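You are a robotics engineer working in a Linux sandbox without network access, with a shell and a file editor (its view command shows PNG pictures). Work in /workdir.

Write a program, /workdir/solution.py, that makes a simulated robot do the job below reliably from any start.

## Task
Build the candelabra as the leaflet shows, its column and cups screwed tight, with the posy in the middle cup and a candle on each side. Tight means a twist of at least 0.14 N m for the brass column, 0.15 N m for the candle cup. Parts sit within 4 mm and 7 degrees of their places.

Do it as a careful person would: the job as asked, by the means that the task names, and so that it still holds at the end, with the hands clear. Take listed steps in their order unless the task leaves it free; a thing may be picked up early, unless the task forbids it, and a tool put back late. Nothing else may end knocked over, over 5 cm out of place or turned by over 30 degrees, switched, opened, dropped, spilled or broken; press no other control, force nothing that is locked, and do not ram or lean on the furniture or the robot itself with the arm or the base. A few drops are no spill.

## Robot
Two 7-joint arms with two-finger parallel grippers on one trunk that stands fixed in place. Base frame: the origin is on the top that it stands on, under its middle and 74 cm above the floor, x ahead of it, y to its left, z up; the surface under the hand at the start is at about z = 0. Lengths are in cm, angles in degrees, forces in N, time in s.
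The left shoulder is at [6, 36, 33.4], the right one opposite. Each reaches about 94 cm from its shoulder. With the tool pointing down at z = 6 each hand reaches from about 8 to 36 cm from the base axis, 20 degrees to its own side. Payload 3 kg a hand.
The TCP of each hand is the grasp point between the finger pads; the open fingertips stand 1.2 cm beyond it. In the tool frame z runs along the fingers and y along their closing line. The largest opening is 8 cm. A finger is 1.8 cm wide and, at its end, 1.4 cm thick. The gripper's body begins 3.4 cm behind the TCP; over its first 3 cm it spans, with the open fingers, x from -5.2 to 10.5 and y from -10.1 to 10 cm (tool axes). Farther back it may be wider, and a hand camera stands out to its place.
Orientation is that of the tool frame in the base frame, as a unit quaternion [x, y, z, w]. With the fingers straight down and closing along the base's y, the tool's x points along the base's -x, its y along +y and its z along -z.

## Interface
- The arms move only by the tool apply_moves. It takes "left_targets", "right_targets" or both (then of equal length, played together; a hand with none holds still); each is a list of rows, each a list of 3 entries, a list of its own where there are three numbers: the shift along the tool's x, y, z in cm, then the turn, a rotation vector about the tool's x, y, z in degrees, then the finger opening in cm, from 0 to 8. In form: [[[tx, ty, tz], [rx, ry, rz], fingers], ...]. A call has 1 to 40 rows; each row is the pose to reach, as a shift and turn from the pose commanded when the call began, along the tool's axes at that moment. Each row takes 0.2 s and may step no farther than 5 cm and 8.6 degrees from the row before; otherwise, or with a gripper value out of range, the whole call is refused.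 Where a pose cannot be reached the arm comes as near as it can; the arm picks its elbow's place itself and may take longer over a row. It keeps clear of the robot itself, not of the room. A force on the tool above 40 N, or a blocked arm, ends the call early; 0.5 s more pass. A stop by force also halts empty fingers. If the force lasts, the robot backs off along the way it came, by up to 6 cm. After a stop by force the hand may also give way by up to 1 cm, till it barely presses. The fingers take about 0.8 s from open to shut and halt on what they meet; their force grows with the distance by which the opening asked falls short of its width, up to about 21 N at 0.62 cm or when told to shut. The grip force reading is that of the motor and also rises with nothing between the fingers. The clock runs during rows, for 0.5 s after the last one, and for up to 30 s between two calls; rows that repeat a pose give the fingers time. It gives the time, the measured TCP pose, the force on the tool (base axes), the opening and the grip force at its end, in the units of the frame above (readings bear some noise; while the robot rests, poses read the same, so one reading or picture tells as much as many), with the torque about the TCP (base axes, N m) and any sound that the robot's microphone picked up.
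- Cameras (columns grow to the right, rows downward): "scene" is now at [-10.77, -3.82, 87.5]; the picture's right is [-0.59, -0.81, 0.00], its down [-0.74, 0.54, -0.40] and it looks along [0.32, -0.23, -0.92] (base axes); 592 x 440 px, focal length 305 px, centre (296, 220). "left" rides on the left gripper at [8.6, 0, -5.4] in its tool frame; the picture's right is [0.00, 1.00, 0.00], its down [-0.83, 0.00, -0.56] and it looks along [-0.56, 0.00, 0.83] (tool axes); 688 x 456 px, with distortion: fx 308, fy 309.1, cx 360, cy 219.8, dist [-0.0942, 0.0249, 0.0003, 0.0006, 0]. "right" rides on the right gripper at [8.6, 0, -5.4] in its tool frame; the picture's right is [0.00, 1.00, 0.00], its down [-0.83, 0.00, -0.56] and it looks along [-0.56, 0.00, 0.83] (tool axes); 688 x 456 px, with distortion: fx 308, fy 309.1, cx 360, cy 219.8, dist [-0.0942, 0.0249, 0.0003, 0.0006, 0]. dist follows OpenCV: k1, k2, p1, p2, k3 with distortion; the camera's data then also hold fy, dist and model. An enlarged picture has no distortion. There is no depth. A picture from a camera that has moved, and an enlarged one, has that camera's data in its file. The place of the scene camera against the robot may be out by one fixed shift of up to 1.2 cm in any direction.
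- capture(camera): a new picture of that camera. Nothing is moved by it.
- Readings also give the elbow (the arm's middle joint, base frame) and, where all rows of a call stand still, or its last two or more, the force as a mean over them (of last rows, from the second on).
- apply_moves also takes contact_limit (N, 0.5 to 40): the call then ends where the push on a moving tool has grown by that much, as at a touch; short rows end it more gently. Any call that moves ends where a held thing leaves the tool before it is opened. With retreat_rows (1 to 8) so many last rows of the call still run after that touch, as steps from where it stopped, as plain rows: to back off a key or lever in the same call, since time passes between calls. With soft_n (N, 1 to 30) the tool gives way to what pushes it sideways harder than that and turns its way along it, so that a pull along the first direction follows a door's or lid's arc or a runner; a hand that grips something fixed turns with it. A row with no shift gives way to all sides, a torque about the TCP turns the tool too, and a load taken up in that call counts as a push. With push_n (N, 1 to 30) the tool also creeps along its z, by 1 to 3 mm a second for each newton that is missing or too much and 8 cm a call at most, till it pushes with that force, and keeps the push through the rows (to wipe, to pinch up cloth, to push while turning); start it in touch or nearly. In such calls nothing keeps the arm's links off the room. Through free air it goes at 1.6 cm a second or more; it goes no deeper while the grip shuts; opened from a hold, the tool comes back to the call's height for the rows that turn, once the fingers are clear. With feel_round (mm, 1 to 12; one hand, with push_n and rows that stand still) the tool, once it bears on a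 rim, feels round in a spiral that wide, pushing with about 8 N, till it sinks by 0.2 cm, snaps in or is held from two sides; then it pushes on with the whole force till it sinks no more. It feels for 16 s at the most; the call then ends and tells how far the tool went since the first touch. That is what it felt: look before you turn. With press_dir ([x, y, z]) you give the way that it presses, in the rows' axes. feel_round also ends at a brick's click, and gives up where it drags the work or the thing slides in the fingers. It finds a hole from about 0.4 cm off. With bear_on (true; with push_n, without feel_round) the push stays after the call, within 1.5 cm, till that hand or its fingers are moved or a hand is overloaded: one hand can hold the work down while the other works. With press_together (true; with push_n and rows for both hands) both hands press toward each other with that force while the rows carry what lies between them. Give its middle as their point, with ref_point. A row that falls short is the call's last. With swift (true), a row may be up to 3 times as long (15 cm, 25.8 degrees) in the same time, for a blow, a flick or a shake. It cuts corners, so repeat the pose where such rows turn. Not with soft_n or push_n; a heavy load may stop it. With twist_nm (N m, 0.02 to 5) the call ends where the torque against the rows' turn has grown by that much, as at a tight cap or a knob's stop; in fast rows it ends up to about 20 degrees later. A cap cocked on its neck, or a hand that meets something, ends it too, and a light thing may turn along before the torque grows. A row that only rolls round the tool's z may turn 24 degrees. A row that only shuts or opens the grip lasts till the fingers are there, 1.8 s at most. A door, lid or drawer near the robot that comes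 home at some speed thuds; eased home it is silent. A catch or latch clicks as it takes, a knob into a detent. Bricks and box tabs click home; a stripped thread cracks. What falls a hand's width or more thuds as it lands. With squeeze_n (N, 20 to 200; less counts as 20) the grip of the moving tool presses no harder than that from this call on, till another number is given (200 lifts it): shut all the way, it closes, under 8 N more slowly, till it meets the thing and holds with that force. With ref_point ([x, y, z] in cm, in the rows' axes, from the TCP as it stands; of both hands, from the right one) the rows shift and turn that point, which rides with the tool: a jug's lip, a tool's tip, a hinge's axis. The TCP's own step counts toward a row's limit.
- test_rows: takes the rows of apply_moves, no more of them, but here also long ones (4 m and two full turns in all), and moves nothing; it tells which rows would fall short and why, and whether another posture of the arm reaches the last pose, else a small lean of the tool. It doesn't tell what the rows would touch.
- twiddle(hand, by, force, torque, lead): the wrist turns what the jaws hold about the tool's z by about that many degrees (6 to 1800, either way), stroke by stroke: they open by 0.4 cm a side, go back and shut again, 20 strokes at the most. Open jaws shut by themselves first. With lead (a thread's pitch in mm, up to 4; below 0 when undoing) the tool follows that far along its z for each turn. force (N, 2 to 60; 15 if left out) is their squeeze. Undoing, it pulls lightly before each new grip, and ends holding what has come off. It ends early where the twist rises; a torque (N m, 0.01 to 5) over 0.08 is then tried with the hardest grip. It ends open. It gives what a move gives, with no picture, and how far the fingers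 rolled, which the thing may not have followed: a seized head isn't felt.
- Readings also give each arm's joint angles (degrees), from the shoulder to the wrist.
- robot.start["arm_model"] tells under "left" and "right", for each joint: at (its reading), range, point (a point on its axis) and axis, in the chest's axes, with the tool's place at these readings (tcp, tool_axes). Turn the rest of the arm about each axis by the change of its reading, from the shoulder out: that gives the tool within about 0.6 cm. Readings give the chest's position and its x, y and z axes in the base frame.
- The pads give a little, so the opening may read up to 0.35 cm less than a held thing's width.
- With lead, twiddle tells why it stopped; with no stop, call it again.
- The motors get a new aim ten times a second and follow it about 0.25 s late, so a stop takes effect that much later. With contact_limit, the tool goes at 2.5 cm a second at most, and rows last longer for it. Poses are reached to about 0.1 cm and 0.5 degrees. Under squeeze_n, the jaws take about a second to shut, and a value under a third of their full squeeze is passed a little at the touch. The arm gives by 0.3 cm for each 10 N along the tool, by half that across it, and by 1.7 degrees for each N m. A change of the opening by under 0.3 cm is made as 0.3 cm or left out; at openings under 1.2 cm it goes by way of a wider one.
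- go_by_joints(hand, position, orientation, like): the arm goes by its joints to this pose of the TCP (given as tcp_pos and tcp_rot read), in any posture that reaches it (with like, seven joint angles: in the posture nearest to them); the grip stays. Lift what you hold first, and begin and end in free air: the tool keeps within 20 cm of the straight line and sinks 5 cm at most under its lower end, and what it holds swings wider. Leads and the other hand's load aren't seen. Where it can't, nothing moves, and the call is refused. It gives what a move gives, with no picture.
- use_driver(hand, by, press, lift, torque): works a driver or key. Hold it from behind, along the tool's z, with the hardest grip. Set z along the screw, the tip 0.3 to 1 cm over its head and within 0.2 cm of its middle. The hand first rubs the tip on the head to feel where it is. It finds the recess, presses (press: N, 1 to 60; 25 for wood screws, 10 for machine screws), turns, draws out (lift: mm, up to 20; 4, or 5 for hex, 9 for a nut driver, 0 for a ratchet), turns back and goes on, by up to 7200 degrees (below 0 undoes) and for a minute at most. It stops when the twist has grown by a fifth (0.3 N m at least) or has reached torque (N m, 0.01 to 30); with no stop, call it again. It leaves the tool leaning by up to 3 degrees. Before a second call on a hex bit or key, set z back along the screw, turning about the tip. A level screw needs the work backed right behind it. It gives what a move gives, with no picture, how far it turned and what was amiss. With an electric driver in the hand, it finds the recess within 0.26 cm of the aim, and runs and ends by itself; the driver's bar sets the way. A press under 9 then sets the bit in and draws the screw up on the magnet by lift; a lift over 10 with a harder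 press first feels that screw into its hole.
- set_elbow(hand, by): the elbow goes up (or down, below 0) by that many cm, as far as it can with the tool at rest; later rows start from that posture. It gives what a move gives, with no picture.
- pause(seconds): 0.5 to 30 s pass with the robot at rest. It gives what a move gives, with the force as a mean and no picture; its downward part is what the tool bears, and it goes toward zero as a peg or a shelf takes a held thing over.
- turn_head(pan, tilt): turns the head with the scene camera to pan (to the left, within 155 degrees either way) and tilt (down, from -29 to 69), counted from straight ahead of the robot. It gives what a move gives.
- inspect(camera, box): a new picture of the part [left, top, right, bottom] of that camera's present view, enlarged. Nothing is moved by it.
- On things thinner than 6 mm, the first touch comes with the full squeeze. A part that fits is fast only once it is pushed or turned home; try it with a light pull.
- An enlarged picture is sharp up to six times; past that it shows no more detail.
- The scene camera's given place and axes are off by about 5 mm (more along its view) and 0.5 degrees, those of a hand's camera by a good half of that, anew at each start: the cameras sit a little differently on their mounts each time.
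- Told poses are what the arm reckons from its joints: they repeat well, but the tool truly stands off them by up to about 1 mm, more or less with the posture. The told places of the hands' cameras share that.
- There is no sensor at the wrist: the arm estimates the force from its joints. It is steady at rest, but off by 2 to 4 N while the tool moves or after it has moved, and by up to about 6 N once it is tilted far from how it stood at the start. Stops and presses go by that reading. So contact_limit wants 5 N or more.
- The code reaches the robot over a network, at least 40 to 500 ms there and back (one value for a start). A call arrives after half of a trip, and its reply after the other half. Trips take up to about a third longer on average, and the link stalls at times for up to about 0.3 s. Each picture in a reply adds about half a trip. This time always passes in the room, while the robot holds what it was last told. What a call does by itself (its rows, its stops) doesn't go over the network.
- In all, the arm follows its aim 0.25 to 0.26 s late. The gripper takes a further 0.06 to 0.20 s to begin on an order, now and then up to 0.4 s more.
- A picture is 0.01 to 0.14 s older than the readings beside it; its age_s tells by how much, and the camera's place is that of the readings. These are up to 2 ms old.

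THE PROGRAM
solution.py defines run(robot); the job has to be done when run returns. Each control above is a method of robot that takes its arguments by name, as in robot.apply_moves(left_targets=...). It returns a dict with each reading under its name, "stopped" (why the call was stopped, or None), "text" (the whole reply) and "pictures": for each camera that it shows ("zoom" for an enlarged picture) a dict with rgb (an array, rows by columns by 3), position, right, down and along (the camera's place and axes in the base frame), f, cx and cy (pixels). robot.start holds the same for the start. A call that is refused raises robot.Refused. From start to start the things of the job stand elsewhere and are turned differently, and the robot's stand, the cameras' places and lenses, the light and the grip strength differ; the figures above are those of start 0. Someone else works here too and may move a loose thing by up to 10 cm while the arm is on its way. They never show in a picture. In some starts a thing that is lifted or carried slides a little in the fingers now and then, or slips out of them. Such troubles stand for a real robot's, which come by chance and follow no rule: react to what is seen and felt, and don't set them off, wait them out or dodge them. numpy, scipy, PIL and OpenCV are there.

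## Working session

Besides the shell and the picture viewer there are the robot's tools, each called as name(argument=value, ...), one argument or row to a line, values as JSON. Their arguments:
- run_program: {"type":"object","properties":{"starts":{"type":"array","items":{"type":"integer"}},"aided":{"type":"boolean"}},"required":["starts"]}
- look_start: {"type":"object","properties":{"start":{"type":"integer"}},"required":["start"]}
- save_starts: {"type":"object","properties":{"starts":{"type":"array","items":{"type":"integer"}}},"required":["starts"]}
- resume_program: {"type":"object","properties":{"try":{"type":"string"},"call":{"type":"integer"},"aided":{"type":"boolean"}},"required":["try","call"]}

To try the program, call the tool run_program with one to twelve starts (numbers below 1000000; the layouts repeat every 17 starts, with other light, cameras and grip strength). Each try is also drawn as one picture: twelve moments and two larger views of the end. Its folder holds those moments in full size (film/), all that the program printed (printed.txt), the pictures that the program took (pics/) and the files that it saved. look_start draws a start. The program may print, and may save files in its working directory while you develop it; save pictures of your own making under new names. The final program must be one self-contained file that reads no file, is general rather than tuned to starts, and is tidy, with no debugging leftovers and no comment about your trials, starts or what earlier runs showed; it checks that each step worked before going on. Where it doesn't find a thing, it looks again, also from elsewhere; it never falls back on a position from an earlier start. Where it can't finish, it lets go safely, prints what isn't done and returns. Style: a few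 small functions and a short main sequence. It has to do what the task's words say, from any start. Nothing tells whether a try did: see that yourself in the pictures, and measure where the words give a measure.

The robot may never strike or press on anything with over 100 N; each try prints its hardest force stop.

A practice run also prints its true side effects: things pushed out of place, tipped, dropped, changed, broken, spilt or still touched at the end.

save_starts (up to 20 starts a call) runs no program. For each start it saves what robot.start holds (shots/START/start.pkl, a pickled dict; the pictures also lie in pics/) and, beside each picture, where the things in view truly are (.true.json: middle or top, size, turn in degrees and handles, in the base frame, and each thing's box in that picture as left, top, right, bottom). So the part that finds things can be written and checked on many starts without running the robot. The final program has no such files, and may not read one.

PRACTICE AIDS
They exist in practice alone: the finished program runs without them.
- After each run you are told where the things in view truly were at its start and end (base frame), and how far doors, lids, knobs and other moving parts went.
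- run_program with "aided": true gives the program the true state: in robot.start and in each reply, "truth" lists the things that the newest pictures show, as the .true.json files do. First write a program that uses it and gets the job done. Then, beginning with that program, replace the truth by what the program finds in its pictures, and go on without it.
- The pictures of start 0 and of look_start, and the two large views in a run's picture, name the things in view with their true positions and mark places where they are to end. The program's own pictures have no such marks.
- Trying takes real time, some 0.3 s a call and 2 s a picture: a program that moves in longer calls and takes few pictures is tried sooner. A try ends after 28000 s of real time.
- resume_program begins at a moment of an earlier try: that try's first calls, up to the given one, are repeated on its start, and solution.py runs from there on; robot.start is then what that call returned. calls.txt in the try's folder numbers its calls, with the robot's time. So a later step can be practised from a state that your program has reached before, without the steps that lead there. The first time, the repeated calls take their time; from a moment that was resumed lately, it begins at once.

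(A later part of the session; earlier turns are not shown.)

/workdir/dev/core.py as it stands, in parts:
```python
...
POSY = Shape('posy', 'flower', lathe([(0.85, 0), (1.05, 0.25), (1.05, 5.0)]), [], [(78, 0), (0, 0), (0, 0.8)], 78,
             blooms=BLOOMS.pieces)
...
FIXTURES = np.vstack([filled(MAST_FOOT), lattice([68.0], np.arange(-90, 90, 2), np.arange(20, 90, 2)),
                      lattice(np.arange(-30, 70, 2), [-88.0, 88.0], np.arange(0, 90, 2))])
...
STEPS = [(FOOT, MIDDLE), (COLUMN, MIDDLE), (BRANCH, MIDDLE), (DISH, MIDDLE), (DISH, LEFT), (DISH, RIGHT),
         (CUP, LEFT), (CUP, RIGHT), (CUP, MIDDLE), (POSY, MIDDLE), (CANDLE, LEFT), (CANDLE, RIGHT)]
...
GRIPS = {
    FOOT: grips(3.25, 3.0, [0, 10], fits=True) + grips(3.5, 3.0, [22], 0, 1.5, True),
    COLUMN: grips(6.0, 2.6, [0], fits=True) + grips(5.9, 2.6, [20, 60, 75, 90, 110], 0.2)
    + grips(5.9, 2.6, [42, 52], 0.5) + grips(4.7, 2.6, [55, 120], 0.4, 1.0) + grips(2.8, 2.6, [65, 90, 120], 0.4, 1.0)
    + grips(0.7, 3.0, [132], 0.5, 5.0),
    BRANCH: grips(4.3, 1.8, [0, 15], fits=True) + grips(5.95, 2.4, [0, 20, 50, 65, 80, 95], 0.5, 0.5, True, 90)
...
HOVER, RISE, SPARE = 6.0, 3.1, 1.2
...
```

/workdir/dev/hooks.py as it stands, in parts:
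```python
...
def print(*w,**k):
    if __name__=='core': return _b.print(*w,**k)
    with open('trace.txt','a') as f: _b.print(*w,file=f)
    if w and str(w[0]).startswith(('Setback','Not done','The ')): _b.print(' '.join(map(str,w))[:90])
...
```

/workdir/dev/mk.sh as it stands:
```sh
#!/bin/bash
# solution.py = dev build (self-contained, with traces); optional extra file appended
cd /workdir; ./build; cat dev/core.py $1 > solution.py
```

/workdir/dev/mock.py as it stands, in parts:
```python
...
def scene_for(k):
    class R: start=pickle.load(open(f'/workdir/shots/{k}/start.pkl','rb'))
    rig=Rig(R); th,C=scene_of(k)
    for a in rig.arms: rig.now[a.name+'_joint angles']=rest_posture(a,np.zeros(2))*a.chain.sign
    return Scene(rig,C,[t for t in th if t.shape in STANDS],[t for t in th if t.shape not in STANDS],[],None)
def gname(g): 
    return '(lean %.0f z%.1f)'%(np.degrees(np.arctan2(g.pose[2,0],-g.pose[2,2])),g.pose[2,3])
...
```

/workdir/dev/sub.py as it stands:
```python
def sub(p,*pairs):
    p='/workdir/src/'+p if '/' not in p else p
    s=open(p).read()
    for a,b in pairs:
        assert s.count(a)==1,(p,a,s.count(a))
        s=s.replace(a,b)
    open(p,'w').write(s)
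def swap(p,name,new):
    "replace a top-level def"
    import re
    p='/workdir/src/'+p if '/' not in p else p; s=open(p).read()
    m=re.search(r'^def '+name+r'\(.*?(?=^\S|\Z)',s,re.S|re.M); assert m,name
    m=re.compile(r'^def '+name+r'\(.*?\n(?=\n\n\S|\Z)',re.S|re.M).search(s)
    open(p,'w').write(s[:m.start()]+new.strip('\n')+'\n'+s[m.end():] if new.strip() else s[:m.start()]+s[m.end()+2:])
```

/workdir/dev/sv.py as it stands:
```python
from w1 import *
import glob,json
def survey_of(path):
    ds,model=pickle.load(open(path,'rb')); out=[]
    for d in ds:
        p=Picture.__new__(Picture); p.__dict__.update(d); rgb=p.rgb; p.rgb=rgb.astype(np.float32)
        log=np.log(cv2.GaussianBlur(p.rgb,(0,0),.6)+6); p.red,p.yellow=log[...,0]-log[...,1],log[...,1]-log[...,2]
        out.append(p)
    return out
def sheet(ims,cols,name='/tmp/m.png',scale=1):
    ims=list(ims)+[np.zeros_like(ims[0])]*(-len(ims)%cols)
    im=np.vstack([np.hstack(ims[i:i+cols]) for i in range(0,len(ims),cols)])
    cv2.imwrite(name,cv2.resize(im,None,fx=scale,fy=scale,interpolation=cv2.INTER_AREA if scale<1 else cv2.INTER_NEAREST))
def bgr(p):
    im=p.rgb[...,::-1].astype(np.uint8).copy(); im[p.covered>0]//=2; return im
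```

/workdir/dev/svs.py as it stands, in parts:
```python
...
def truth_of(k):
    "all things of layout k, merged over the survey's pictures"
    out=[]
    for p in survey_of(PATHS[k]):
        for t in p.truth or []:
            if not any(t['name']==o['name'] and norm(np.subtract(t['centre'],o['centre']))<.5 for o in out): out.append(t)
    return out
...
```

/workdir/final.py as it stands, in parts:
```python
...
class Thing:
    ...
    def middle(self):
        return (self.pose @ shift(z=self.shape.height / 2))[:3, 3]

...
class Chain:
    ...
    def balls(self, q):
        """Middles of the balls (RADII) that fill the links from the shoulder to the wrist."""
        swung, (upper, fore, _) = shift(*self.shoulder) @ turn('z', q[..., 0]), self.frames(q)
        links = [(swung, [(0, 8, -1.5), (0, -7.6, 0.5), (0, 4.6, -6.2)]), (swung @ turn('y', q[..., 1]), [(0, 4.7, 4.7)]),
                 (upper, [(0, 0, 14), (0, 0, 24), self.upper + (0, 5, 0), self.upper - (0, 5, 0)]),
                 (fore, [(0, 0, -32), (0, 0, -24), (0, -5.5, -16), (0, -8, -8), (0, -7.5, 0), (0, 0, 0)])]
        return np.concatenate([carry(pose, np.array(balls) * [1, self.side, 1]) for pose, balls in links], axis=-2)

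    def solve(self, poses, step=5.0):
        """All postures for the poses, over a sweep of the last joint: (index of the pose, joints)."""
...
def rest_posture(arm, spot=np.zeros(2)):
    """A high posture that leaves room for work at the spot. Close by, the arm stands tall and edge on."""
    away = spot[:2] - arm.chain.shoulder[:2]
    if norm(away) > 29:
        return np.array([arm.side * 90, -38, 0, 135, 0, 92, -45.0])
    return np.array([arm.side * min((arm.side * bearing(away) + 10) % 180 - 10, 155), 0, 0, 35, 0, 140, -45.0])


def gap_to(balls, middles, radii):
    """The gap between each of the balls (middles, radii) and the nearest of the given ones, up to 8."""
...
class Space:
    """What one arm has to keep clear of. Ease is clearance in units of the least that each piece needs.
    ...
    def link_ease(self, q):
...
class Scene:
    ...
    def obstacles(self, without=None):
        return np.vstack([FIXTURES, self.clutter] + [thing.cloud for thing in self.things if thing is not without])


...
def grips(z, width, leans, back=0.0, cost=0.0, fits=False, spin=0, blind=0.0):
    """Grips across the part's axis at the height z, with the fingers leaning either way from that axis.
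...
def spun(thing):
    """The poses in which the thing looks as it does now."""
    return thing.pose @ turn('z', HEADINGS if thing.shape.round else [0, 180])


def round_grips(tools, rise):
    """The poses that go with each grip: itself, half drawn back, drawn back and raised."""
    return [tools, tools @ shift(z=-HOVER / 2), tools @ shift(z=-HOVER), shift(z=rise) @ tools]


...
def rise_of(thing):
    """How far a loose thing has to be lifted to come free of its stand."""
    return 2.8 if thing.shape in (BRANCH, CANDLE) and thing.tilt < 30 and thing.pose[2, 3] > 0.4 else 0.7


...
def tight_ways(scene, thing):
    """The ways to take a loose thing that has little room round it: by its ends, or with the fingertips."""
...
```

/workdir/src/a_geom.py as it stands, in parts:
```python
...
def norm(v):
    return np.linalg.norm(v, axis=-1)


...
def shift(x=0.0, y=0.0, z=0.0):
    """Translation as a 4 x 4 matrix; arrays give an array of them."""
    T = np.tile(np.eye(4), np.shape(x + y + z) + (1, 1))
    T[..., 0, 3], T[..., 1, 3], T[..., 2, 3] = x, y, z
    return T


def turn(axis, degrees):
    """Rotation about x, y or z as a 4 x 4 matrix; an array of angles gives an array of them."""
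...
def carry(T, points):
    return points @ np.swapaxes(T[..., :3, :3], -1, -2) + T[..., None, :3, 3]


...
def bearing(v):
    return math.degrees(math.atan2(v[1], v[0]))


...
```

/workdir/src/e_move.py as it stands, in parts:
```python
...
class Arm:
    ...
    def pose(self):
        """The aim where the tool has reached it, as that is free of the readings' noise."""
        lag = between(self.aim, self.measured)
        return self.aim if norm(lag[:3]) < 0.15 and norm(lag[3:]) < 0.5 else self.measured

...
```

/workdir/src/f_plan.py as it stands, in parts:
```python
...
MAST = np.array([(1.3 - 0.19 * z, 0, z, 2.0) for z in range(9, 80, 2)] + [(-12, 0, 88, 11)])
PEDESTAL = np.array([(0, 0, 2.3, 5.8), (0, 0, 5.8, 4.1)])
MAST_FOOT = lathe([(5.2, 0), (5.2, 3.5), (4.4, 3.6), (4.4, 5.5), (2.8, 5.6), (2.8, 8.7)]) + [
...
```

```bash
cd /workdir && cat dev/svs.py | head -60; cat > /tmp/p7.py <<'EOF'
from mock import *
for k in range(17):
    T=truth_of(k); sc=scene_for(k); p=[t for t in T if 'posy' in t['name']][0]; m=[t for t in sc.loose if t.shape is POSY]
    print(k,p['centre'],p['tilt'],p['yaw'],[(t.middle.round(1),t.pose[:3,2].round(2)) for t in m])
EOF
./py /tmp/p7.py; grep -h survey runs/037_start7/trace.txt | head -2 | cut -c1-600
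```

```text
from sv import *
PATHS={int(p.split('start')[1].split('/')[0])%17:p for p in sorted(glob.glob('/workdir/runs/02[5678]_start*/survey.pkl'))}
def truth_of(k):
    "all things of layout k, merged over the survey's pictures"
    out=[]
    for p in survey_of(PATHS[k]):
        for t in p.truth or []:
            if not any(t['name']==o['name'] and norm(np.subtract(t['centre'],o['centre']))<.5 for o in out): out.append(t)
    return out
def balanced(k):
    ps=survey_of(PATHS[k]) if k in PATHS else survey_of(k)
    for p in ps:
        T=p.pose@inv(MOUNT)
        u=p.project(carry(T,np.array([(0.9,s*y,z) for s in(-1,1) for y,z in zip(np.linspace(5.25,5.9,20),np.linspace(-.8,-3,20))])))
        p.red=p.red-np.median(lookup(p.red,u)); p.yellow=p.yellow-np.median(lookup(p.yellow,u))
    return ps
NAMES={'candelabra foot':FOOT,'candelabra branch':BRANCH,'drip dish':DISH,'short dinner candle':CANDLE,'taped posy':POSY,'brass column':COLUMN,'candle cup':CUP}
SH={s.name:s for s in KIT+STANDS}
def scene_of(k):
    th,C=pickle.load(open(f'/workdir/dev/scene{k}.pkl','rb')); return [Thing(SH[n],shift(z=POSY.rested(78)[2,3]-P[2,3])@P if n=='posy' and P[2,2]<.9 else P) for n,P in th],C
JET=cv2.applyColorMap(np.arange(256,dtype=np.uint8)[None],cv2.COLORMAP_JET)[0].tolist()
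def topmap(things,C,sc=4,extra=()):
    im=np.zeros((80*sc,180*sc,3),np.uint8)
    for pts,r in [(C,sc//2)]+[(t.cloud,1) for t in things]:
        for p in pts[np.argsort(pts[:,2])]:
            c=JET[int(min(255,30+p[2]*8))]; u=(int((90-p[1])*sc),int((72-p[0])*sc))
            cv2.rectangle(im,(u[0]-r,u[1]-r),(u[0]+r-1,u[1]+r-1),c,-1)
    for x,y,r in [(0,0,4.6),(6,36,10),(6,-36,10)]+list(extra): cv2.circle(im,(int((90-y)*sc),int((72-x)*sc)),int(r*sc),(255,255,255),1)
    return im
0 [20.6, -57.8, 1.9] 79 -74.0 [(array([ 20.7, -57.8,   1.9]), array([-0.85, -0.48,  0.21]))]
1 [12.5, -56.6, 1.9] 78 -44.0 [(array([ 12.5, -56.6,   1.9]), array([-0.84, -0.5 ,  0.21]))]
2 [9.2, -17.9, 1.9] 78 113.0 [(array([  8.8, -18.2,   1.9]), array([0.96, 0.17, 0.21]))]
3 [3.7, -19.7, 1.9] 78 -86.0 [(array([  4. , -19.7,   1.9]), array([-0.98,  0.01,  0.21]))]
4 [7.2, -50.0, 1.9] 78 75.0 [(array([  7.3, -50.3,   1.9]), array([ 0.85, -0.48,  0.21]))]
5 [14.8, 8.0, 1.9] 78 -76.0 [(array([14.7,  7.8,  1.9]), array([-0.98, -0.01,  0.21]))]
6 [18.2, -11.9, 1.9] 78 -118.0 [(array([ 18.3, -12.2,   1.9]), array([-0.75,  0.63,  0.21]))]
7 [5.8, -12.8, 4.7] 0 -106.0 [(array([  5.8, -13.1,   4.7]), array([0., 0., 1.]))]
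8 [9.8, -21.3, 1.9] 79 29.0 [(array([  9.6, -21.6,   1.9]), array([ 0.63, -0.75,  0.21]))]
9 [26.0, -29.6, 1.9] 78 -131.0 [(array([ 26.1, -29.5,   1.9]), array([-0.5 ,  0.84,  0.21]))]
10 [9.2, 4.9, 1.9] 78 94.0 [(array([8.9, 4.8, 1.9]), array([ 0.96, -0.17,  0.21]))]
11 [12.0, -16.5, 1.9] 79 167.0 [(array([ 12. , -16.6,   1.9]), array([0.01, 0.98, 0.21]))]
12 [21.4, -36.0, 1.9] 78 -89.0 [(array([ 21. , -35.9,   1.9]), array([-0.96,  0.17,  0.21]))]
13 [6.0, -17.1, 1.9] 78 -154.0 [(array([  6. , -17.3,   1.9]), array([-0.17,  0.96,  0.21]))]
14 [22.2, -4.5, 1.9] 78 -77.0 [(array([22.3, -4.4,  1.9]), array([-0.98, -0.  ,  0.21]))]
15 [8.0, -21.2, 1.9] 78 -147.0 [(array([  7.9, -21.5,   1.9]), array([-0.34,  0.92,  0.21]))]
16 [8.8, -12.4, 1.9] 78 -69.0 [(array([  8.8, -12.6,   1.9]), array([-0.96, -0.16,  0.21]))]
[   74]   survey 73.5 [('foot', 24.3, 0.5, 1.7, 0), ('branch', 31.1, 14.0, 3.5, 0), ('dish', 38.6, 30.4, 2.2, 0), ('dish', 32.0, 32.6, 2.2, 0), ('dish', 25.5, 35.3, 2.2, 0), ('column', 11.4, -2.3, 1.4, 92), ('cup', 3.8, 19.9, 1.7, 0), ('cup', 36.1, 24.1, 2.5, 0), ('cup', 29.6, 26.6, 2.5, 0), ('candle', 16.4, -11.6, 6.8, 0), ('candle', 23.2, -11.3, 6.8, 0), ('posy', 6.0, -12.5, 4.7, 0)]
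[  262]   survey 261.5 [('branch', 31.1, 13.9, 3.6, 0), ('dish', 38.5, 30.3, 2.1, 0), ('dish', 32.0, 32.8, 2.2, 0), ('dish', 25.5, 35.5, 2.2, 0), ('column', 27.2, -14.5, 1.4, 92), ('cup', 36.3, 24.2, 2.5, 0), ('cup', 29.7, 26.6, 2.5, 0), ('cup', 3.8, 20.1, 1.7, 0), ('candle', 16.3, -11.7, 6.8, 0), ('candle', 23.2, -11.4, 6.8, 0), ('posy', 5.7, -13.2, 4.7, 0)]
```

```bash
cd /workdir && cat > dev/why.py <<'EOF'
from mock import *
def why(sc,th,top=3,table=None,spins=None):
    shape=th.shape; obs=sc.obstacles()
    lab=np.concatenate([['fixture']*len(FIXTURES),['clutter']*len(sc.clutter)]+[[t.shape.name]*len(t.cloud) for t in sc.things])
    for arm in sc.rig.arms:
        out=[]
        for g in table or GRIPS[shape]:
            tools=(spun(th) if spins is None else th.pose@turn('z',spins))@g.pose
            sp=Space(arm,obs,g.width+SPARE,other=rest_posture(arm.other,th.middle))
            path=np.stack(round_grips(tools,rise_of(th)),1)
            m=carry(path,sp.balls[:,:3]); r=sp.balls[:,3]
            room=sp.room(m,r); body=gap_to(np.vstack([sp.robot,sp.base]),m,r)
            e=np.minimum(room/sp.need,body/sp.berth)
            idx,q=arm.chain.solve(tools,8.0)
            le=sp.link_ease(q) if len(q) else []
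            for i in range(len(tools)):
                s,b=np.unravel_index(np.argmin(e[i]),e[i].shape)
                if body[i,s,b]/sp.berth<room[i,s,b]/sp.need[b]:
                    B=np.vstack([sp.robot,sp.base]); j=np.argmin(norm(B[:,:3]-m[i,s,b])-B[:,3]); what='robot%s'%B[j].round(0)
                else:
                    d,j=sp.tree.query(m[i,s,b]); what='table' if m[i,s,b,2]<d else lab[j]+str(obs[j].round(1))
                l=max([le[k] for k in np.flatnonzero(idx==i)],default=-9)
                out.append((min(e[i].min(),l),e[i].min(),l,gname(g),i,s,b,round(float(min(room[i,s,b],body[i,s,b])),2),what,tools[i,:3,2].round(2)))
        out.sort(key=lambda o:-o[0])
        for o in out[:top]: print('  ',arm.name,'hand %.2f link %.2f'%o[1:3],*o[3:])
EOF
cat > /tmp/p7.py <<'EOF'
from why import *
sc=scene_for(7)
sc.site=shift(24.2,.3)@turn('z',135); sc.built=STEPS[:9]; sc.loose=[t for t in sc.loose if t.shape in(POSY,)]
th=sc.loose[0]
why(sc,th,6)
print(sc.stands[1].pose[:3,3],bearing(sc.stands[1].pose[:3,0]))
EOF
./py /tmp/p7.py; cat /tmp/d2.txt | cut -c1-400; ls shots/7/pics
```

```text
   left hand 0.13 link 3.08 (lean 52 z3.8) 1 0 20 0.15 robot[0. 0. 2. 6.] [ 0.76  0.2  -0.62]
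   left hand -0.02 link 2.81 (lean 62 z4.1) 1 0 20 -0.03 robot[0. 0. 2. 6.] [ 0.85  0.23 -0.47]
   left hand -0.39 link 2.11 (lean 75 z4.0) 1 0 37 -0.16 table [ 0.93  0.25 -0.26]
   left hand -0.71 link 5.26 (lean 62 z4.1) 2 2 33 -0.85 robot[ -4. -34.   6.   7.] [ 0.76  0.44 -0.47]
   left hand -0.99 link 0.66 (lean 52 z3.8) 0 0 20 -1.19 robot[0. 0. 6. 4.] [ 0.79  0.   -0.62]
   left hand -1.60 link 4.66 (lean 52 z3.8) 12 0 37 -0.67 candle block[ 13.1 -14.    3. ] [-0.79 -0.   -0.62]
   right hand 0.13 link 3.40 (lean 52 z3.8) 1 0 20 0.15 robot[0. 0. 2. 6.] [ 0.76  0.2  -0.62]
   right hand -0.02 link 4.27 (lean 62 z4.1) 1 0 20 -0.03 robot[0. 0. 2. 6.] [ 0.85  0.23 -0.47]
   right hand -0.39 link 3.51 (lean 75 z4.0) 1 0 37 -0.16 table [ 0.93  0.25 -0.26]
   right hand -0.71 link 6.67 (lean 62 z4.1) 2 2 33 -0.85 robot[ -4. -34.   6.   7.] [ 0.76  0.44 -0.47]
   right hand -0.99 link 5.65 (lean 52 z3.8) 0 0 20 -1.19 robot[0. 0. 6. 4.] [ 0.79  0.   -0.62]
   right hand -1.60 link 6.67 (lean 52 z3.8) 12 0 37 -0.67 candle block[ 13.1 -14.    3. ] [-0.79 -0.   -0.62]
[ 16.36 -11.96   0.01] 92.40528323119277
         rehearsal: no way to bring a posy to its place 137
      site [24.2  0.3] 135 stays 2.912864557692366 7 11 137
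         rehearsal: no way to bring a posy to its place 235
      site [24.2  0.3] 45 stays 3.021090629473511 7 11 235
000_left.json
000_left.png
000_left.true.json
000_right.json
000_right.png
000_right.true.json
000_scene.json
000_scene.png
000_scene.true.json
```

```bash
cd /workdir && cat > /tmp/p7.py <<'EOF'
from why import *
sc=scene_for(7)
sc.site=shift(24.2,.3)@turn('z',135); sc.built=STEPS[:9]; sc.loose=[t for t in sc.loose if t.shape in(POSY,)]
th=sc.loose[0]
why(sc,th,5,grips(3.5,2.1,[45,52,62],0.65),np.arange(0,360,2.5))
EOF
./py /tmp/p7.py; diff <(cat dev/src_037/f_plan.py) src/f_plan.py | head -60
```

```text
   left hand 0.61 link 4.06 (lean 52 z3.9) 8 0 24 0.26 posy[  3.5 -13.8   7.6] [ 0.74  0.27 -0.62]
   left hand 0.42 link 3.59 (lean 52 z3.9) 7 0 20 0.5 robot[0. 0. 2. 6.] [ 0.75  0.24 -0.62]
   left hand 0.21 link 4.43 (lean 52 z3.9) 9 0 6 0.03 candle block[  7.  -15.4   3. ] [ 0.73  0.3  -0.62]
   left hand 0.21 link 3.06 (lean 62 z3.8) 7 0 20 0.25 robot[0. 0. 2. 6.] [ 0.84  0.27 -0.47]
   left hand 0.18 link 3.13 (lean 52 z3.9) 6 0 20 0.21 robot[0. 0. 2. 6.] [ 0.76  0.2  -0.62]
   right hand 0.61 link 3.70 (lean 52 z3.9) 8 0 24 0.26 posy[  3.5 -13.8   7.6] [ 0.74  0.27 -0.62]
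   right hand 0.42 link 3.60 (lean 52 z3.9) 7 0 20 0.5 robot[0. 0. 2. 6.] [ 0.75  0.24 -0.62]
   right hand 0.21 link 4.61 (lean 52 z3.9) 9 0 6 0.03 candle block[  7.  -15.4   3. ] [ 0.73  0.3  -0.62]
   right hand 0.21 link 3.72 (lean 62 z3.8) 7 0 20 0.25 robot[0. 0. 2. 6.] [ 0.84  0.27 -0.47]
   right hand 0.18 link 3.45 (lean 52 z3.9) 6 0 20 0.21 robot[0. 0. 2. 6.] [ 0.76  0.2  -0.62]
9a10
> HOP = np.array([45, 35, 45, 45, 50, 50, 85])  # how far each joint is sent at a time
14c15
<     return np.array([(0, 0, 3, 9.6), (0, 0, 7, 9.6), (0, 0, 11.4, 9.8), (-9.5, -2.3, 6, 7.3), (-9.5, 2.3, 6, 7.3),
---
>     return np.array([(0, 0, 3, 9.6), (0, 0, 7, 10.2), (0, 0, 11.4, 10.2), (-9.5, -2.3, 6, 7.3), (-9.5, 2.3, 6, 7.3),
79c80,81
<         self.base, self.margin, self.berth = base_balls(arm), margin, np.interp(margin, [-0.06, 0, 1.5], [0.7, 1.2, 2.2])
---
>         self.base, self.margin, self.berth = base_balls(arm), margin, np.interp(margin, [0, 1.5], [1.2, 2.2])
>         self.level = load.pose[:3, 2] if load and load.shape is FOOT else None  # the foot is carried level
88c90,91
<         return np.minimum(self.room(middles, radii) / self.need, body).min(-1)
---
>         upright = np.inf if self.level is None else (poses[..., 2, :3] @ self.level - 0.7) / 0.08
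>         return np.minimum(np.minimum(self.room(middles, radii) / self.need, body).min(-1), upright)
194,208c197,222
< def hop(arm, goal):
<     """Go straight by the joints, in short pieces; tells whether the arm kept to the postures asked."""
<     count = math.ceil((abs(goal - arm.joints) / [45, 35, 45, 45, 50, 50, 85]).max())
<     for q in np.linspace(arm.joints, goal, count + 1)[1:]:
<         try:
<             stop = arm.swing(q)
<         except Failed as why:
<             trace('refused', arm.name, arm.joints.round(), q.round(), arm.other.joints.round(), why)
<             stop = arm.through(arm.chain.frames(np.linspace(arm.joints, q, 40))[2][1:], contact_limit=20)
<         if stop and 'force' in stop:
<             raise Failed(f'the {arm.name} arm met something on its way')
<         if stop or abs(arm.joints - q).max() > 12 or not arm.is_at(arm.chain.frames(q)[2], 1.5):
<             trace('astray', arm.name, (arm.joints - q).round(), stop)
<             return False
<     return True
---
> def hop(arm, q):
>     """Go by the joints to a posture near by; tells whether the tool got there."""
>     try:
>         stop = arm.swing(q)
>     except Refusal as why:
>         trace('refused', arm.name, arm.joints.round(), q.round(), arm.other.joints.round(), why)
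>         stop = arm.through(arm.chain.frames(np.linspace(arm.joints, q, 40))[2][1:], contact_limit=20)
>     if stop and 'force' in stop:
>         raise Failed(f'the {arm.name} arm met something on its way')
>     if stop or abs(arm.joints - q).max() > 12:  # DEV
>         trace('astray', arm.name, (arm.joints - q).round(), stop)  # DEV
>     return not stop and arm.is_at(arm.chain.frames(q)[2], 1.5)
> 
> 
> def keep_to(space, start, goal):
>     """Go straight by the joints; tells whether that worked. The robot may hold the elbow otherwise, if there is room."""
>     arm, planned = space.arm, min(space.ease(np.linspace(start, goal, 40)).min(), 1)
>     for _ in range(10):
>         hops = 1 + int((abs(goal - arm.joints) / HOP).max())
>         if space.ease(np.linspace(arm.joints, goal, 40)).min() < planned - 0.35 - 0.1 / (0.25 + space.margin):
>             break
>         if not hop(arm, arm.joints + (goal - arm.joints) / hops):
>             break
>         if hops == 1:
>             return True
>     return False
213,216c227,232
```

View /workdir/shots/7/pics/000_scene.png

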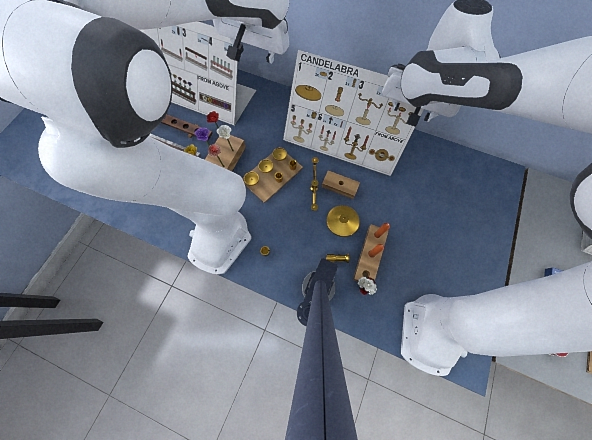

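```bash
cd /workdir && pkill -f dry.py; cat > /tmp/e1.py <<'EOF'
from sub import *
sub('f_plan.py',("PEDESTAL = np.array([(0, 0, 2.3, 5.8), (0, 0, 5.8, 4.1)])","PEDESTAL = np.array([(0, 0, 2.3, 5.2), (0, 0, 5.8, 3.6)])"))
EOF
./py /tmp/e1.py; ./build; cat > /tmp/p7.py <<'EOF'
from why import *
for dx,dy in ((0,0),(.2,.6),(-.1,-.1),(0,.3)):
  sc=scene_for(7)
  sc.site=shift(24.2,.3)@turn('z',135); sc.built=STEPS[:9]; sc.loose=[t for t in sc.loose if t.shape in(POSY,)]
  th=sc.loose[0]; th.pose=shift(dx,dy)@th.pose
  why(sc,th,2,grips(3.5,2.1,[50,52,54,56,58,62],0.65),np.arange(10,30,1.))
  for _ in range(3):
    t=time.time(); w=tight_ways(sc,th); print([(a.name,gname(g),round(p.cost,1)) for (a,g),p in w.items()],time.time()-t)
EOF
./py /tmp/p7.py
```

```text
   left hand 0.94 link 3.74 (lean 54 z3.9) 9 3 24 0.41 posy[  3.5 -13.8   7.6] [ 0.76  0.26 -0.59]
   left hand 0.93 link 3.54 (lean 54 z3.9) 8 0 20 0.89 robot[0. 0. 2. 5.] [ 0.77  0.25 -0.59]
   right hand 0.94 link 3.78 (lean 54 z3.9) 9 3 24 0.41 posy[  3.5 -13.8   7.6] [ 0.76  0.26 -0.59]
   right hand 0.93 link 3.53 (lean 54 z3.9) 8 0 20 0.89 robot[0. 0. 2. 5.] [ 0.77  0.25 -0.59]
[('left', '(lean 52 z4.1)', np.float64(6.1)), ('right', '(lean 52 z3.8)', np.float64(6.5))] 1.5757496356964111
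[('left', '(lean 57 z4.3)', np.float64(6.3)), ('right', '(lean 55 z4.3)', np.float64(5.9))] 1.553548812866211
[('left', '(lean 53 z4.1)', np.float64(6.2)), ('right', '(lean 55 z4.2)', np.float64(5.9))] 1.5868494510650635
   left hand 0.32 link 2.96 (lean 52 z3.9) 6 0 20 0.24 robot[0. 0. 6. 4.] [ 0.76  0.22 -0.62]
   left hand 0.31 link 2.77 (lean 54 z3.9) 6 0 20 0.16 robot[0. 0. 2. 5.] [ 0.78  0.22 -0.59]
   right hand 0.32 link 3.45 (lean 52 z3.9) 6 0 20 0.24 robot[0. 0. 6. 4.] [ 0.76  0.22 -0.62]
   right hand 0.31 link 2.87 (lean 54 z3.9) 6 0 20 0.16 robot[0. 0. 2. 5.] [ 0.78  0.22 -0.59]
[('left', '(lean 53 z4.1)', np.float64(6.2)), ('right', '(lean 52 z4.1)', np.float64(16.9))] 1.3991594314575195
[] 1.399193286895752
[('left', '(lean 52 z4.1)', np.float64(6.1)), ('right', '(lean 57 z4.2)', np.float64(6.5))] 1.415658950805664
   left hand 0.94 link 3.59 (lean 56 z3.9) 8 2 28 1.13 robot[ -4. -34.   6.   7.] [ 0.79  0.26 -0.56]
   left hand 0.94 link 3.61 (lean 54 z3.9) 8 3 24 0.41 posy[  3.4 -13.9   7.6] [ 0.77  0.25 -0.59]
   right hand 0.94 link 3.64 (lean 56 z3.9) 8 2 28 1.13 robot[ -4. -34.   6.   7.] [ 0.79  0.26 -0.56]
   right hand 0.94 link 3.62 (lean 54 z3.9) 8 3 24 0.41 posy[  3.4 -13.9   7.6] [ 0.77  0.25 -0.59]
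[('left', '(lean 53 z4.1)', np.float64(6.3)), ('right', '(lean 56 z4.2)', np.float64(5.9))] 1.6698524951934814
[('left', '(lean 55 z4.2)', np.float64(6.3)), ('right', '(lean 56 z4.2)', np.float64(5.9))] 1.6048152446746826
[('left', '(lean 53 z4.1)', np.float64(6.2)), ('right', '(lean 56 z4.2)', np.float64(5.8))] 1.6850686073303223
   left hand 0.84 link 3.77 (lean 54 z3.9) 10 0 6 0.1 candle block[  7. -15.   3.] [ 0.76  0.28 -0.59]
   left hand 0.83 link 3.56 (lean 54 z3.9) 9 0 20 0.78 robot[0. 0. 2. 5.] [ 0.76  0.26 -0.59]
   right hand 0.84 link 3.83 (lean 54 z3.9) 10 0 6 0.1 candle block[  7. -15.   3.] [ 0.76  0.28 -0.59]
   right hand 0.83 link 3.58 (lean 54 z3.9) 9 0 20 0.78 robot[0. 0. 2. 5.] [ 0.76  0.26 -0.59]
[('left', '(lean 54 z4.2)', np.float64(6.0)), ('right', '(lean 56 z4.1)', np.float64(6.1)), ('right', '(lean 56 z4.0)', np.float64(6.5))] 1.5260167121887207
[('left', '(lean 55 z3.9)', np.float64(6.4)), ('left', '(lean 53 z4.1)', np.float64(6.0)), ('right', '(lean 57 z4.3)', np.float64(6.0))] 1.4583709239959717
[('left', '(lean 55 z3.8)', np.float64(6.4)), ('left', '(lean 55 z4.2)', np.float64(6.1)), ('right', '(lean 56 z4.2)', np.float64(6.0))] 1.4937593936920166
```

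```bash
cd /workdir && timeout 575 dev/two "8 10 -v" "15 6 -v"
```

```text
         rehearsal: no way to bring a cup to its place 86
      site [16.6 -4.4] 120 stays 3.4424717994145233 9 8 86
      site [16.6 -4.4] 15 stays 4.811161169379614 9 12 189
8 site [17. -4.] 15 (188s): colR90* colR75* colR0 braL20 disL15 disL25 disL45 cupL0 cupR0 cupR-37*! cupR0 posL92*! posR-62 canR-42 canR-42 | t 668 swings 150 cpu 333
      dish route m1.5 4 3s; cup route m1.5 4 5s
      site [23.5  6.8] 75 stays 3.066739992584843 7 12 435
10 site [24.  7.] 75 (101s): colL-52* colL0 braR15 disR0 disL15 disR0 cupR0 cupR0 cupL52* cupR0 posR-56*! posR-62 canR-42 canR-42 | t 709 swings 180 cpu 212
      cup route m1.5 5 3s
      site [26.5  1.5] 45  5.1029624381988175 8 12 105
15 site [26.  2.] 45 (104s): fooR0 colR75* colL0 braL15 disL15 disL15 disR-15 cupL0 cupR0 cupR-30* cupR0 posL57*! posR-75 canR-42 canR-42 | t 789 swings 218 cpu 221
      site [35.5  9. ] 60  4.813731848532643 7 12 310
6 site [36.  9.] 60 (88s): fooR0 colR-52* colR0 braR-50 disL-35 disR-15 disR-35 cupR0 cupR0 cupR0 posL-86*! posR-62 canR-60 canR-42 | t 699 swings 172 cpu 171
```

```bash
cd /workdir && dev/mk.sh && rm -rf dev/src_038 && cp -r src dev/src_038 && cp dev/hooks.py dev/src_038/ && python3 -c "import ast;ast.parse(open('/workdir/solution.py').read())" && df -h /workdir | tail -1 && free -g | head -2 && pgrep -fa dry.py
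```

```text
/dev/vda        252G  4.9G   77G   6% /
               total        used        free      shared  buff/cache   available
Mem:               3           0           3           0           0           3
```

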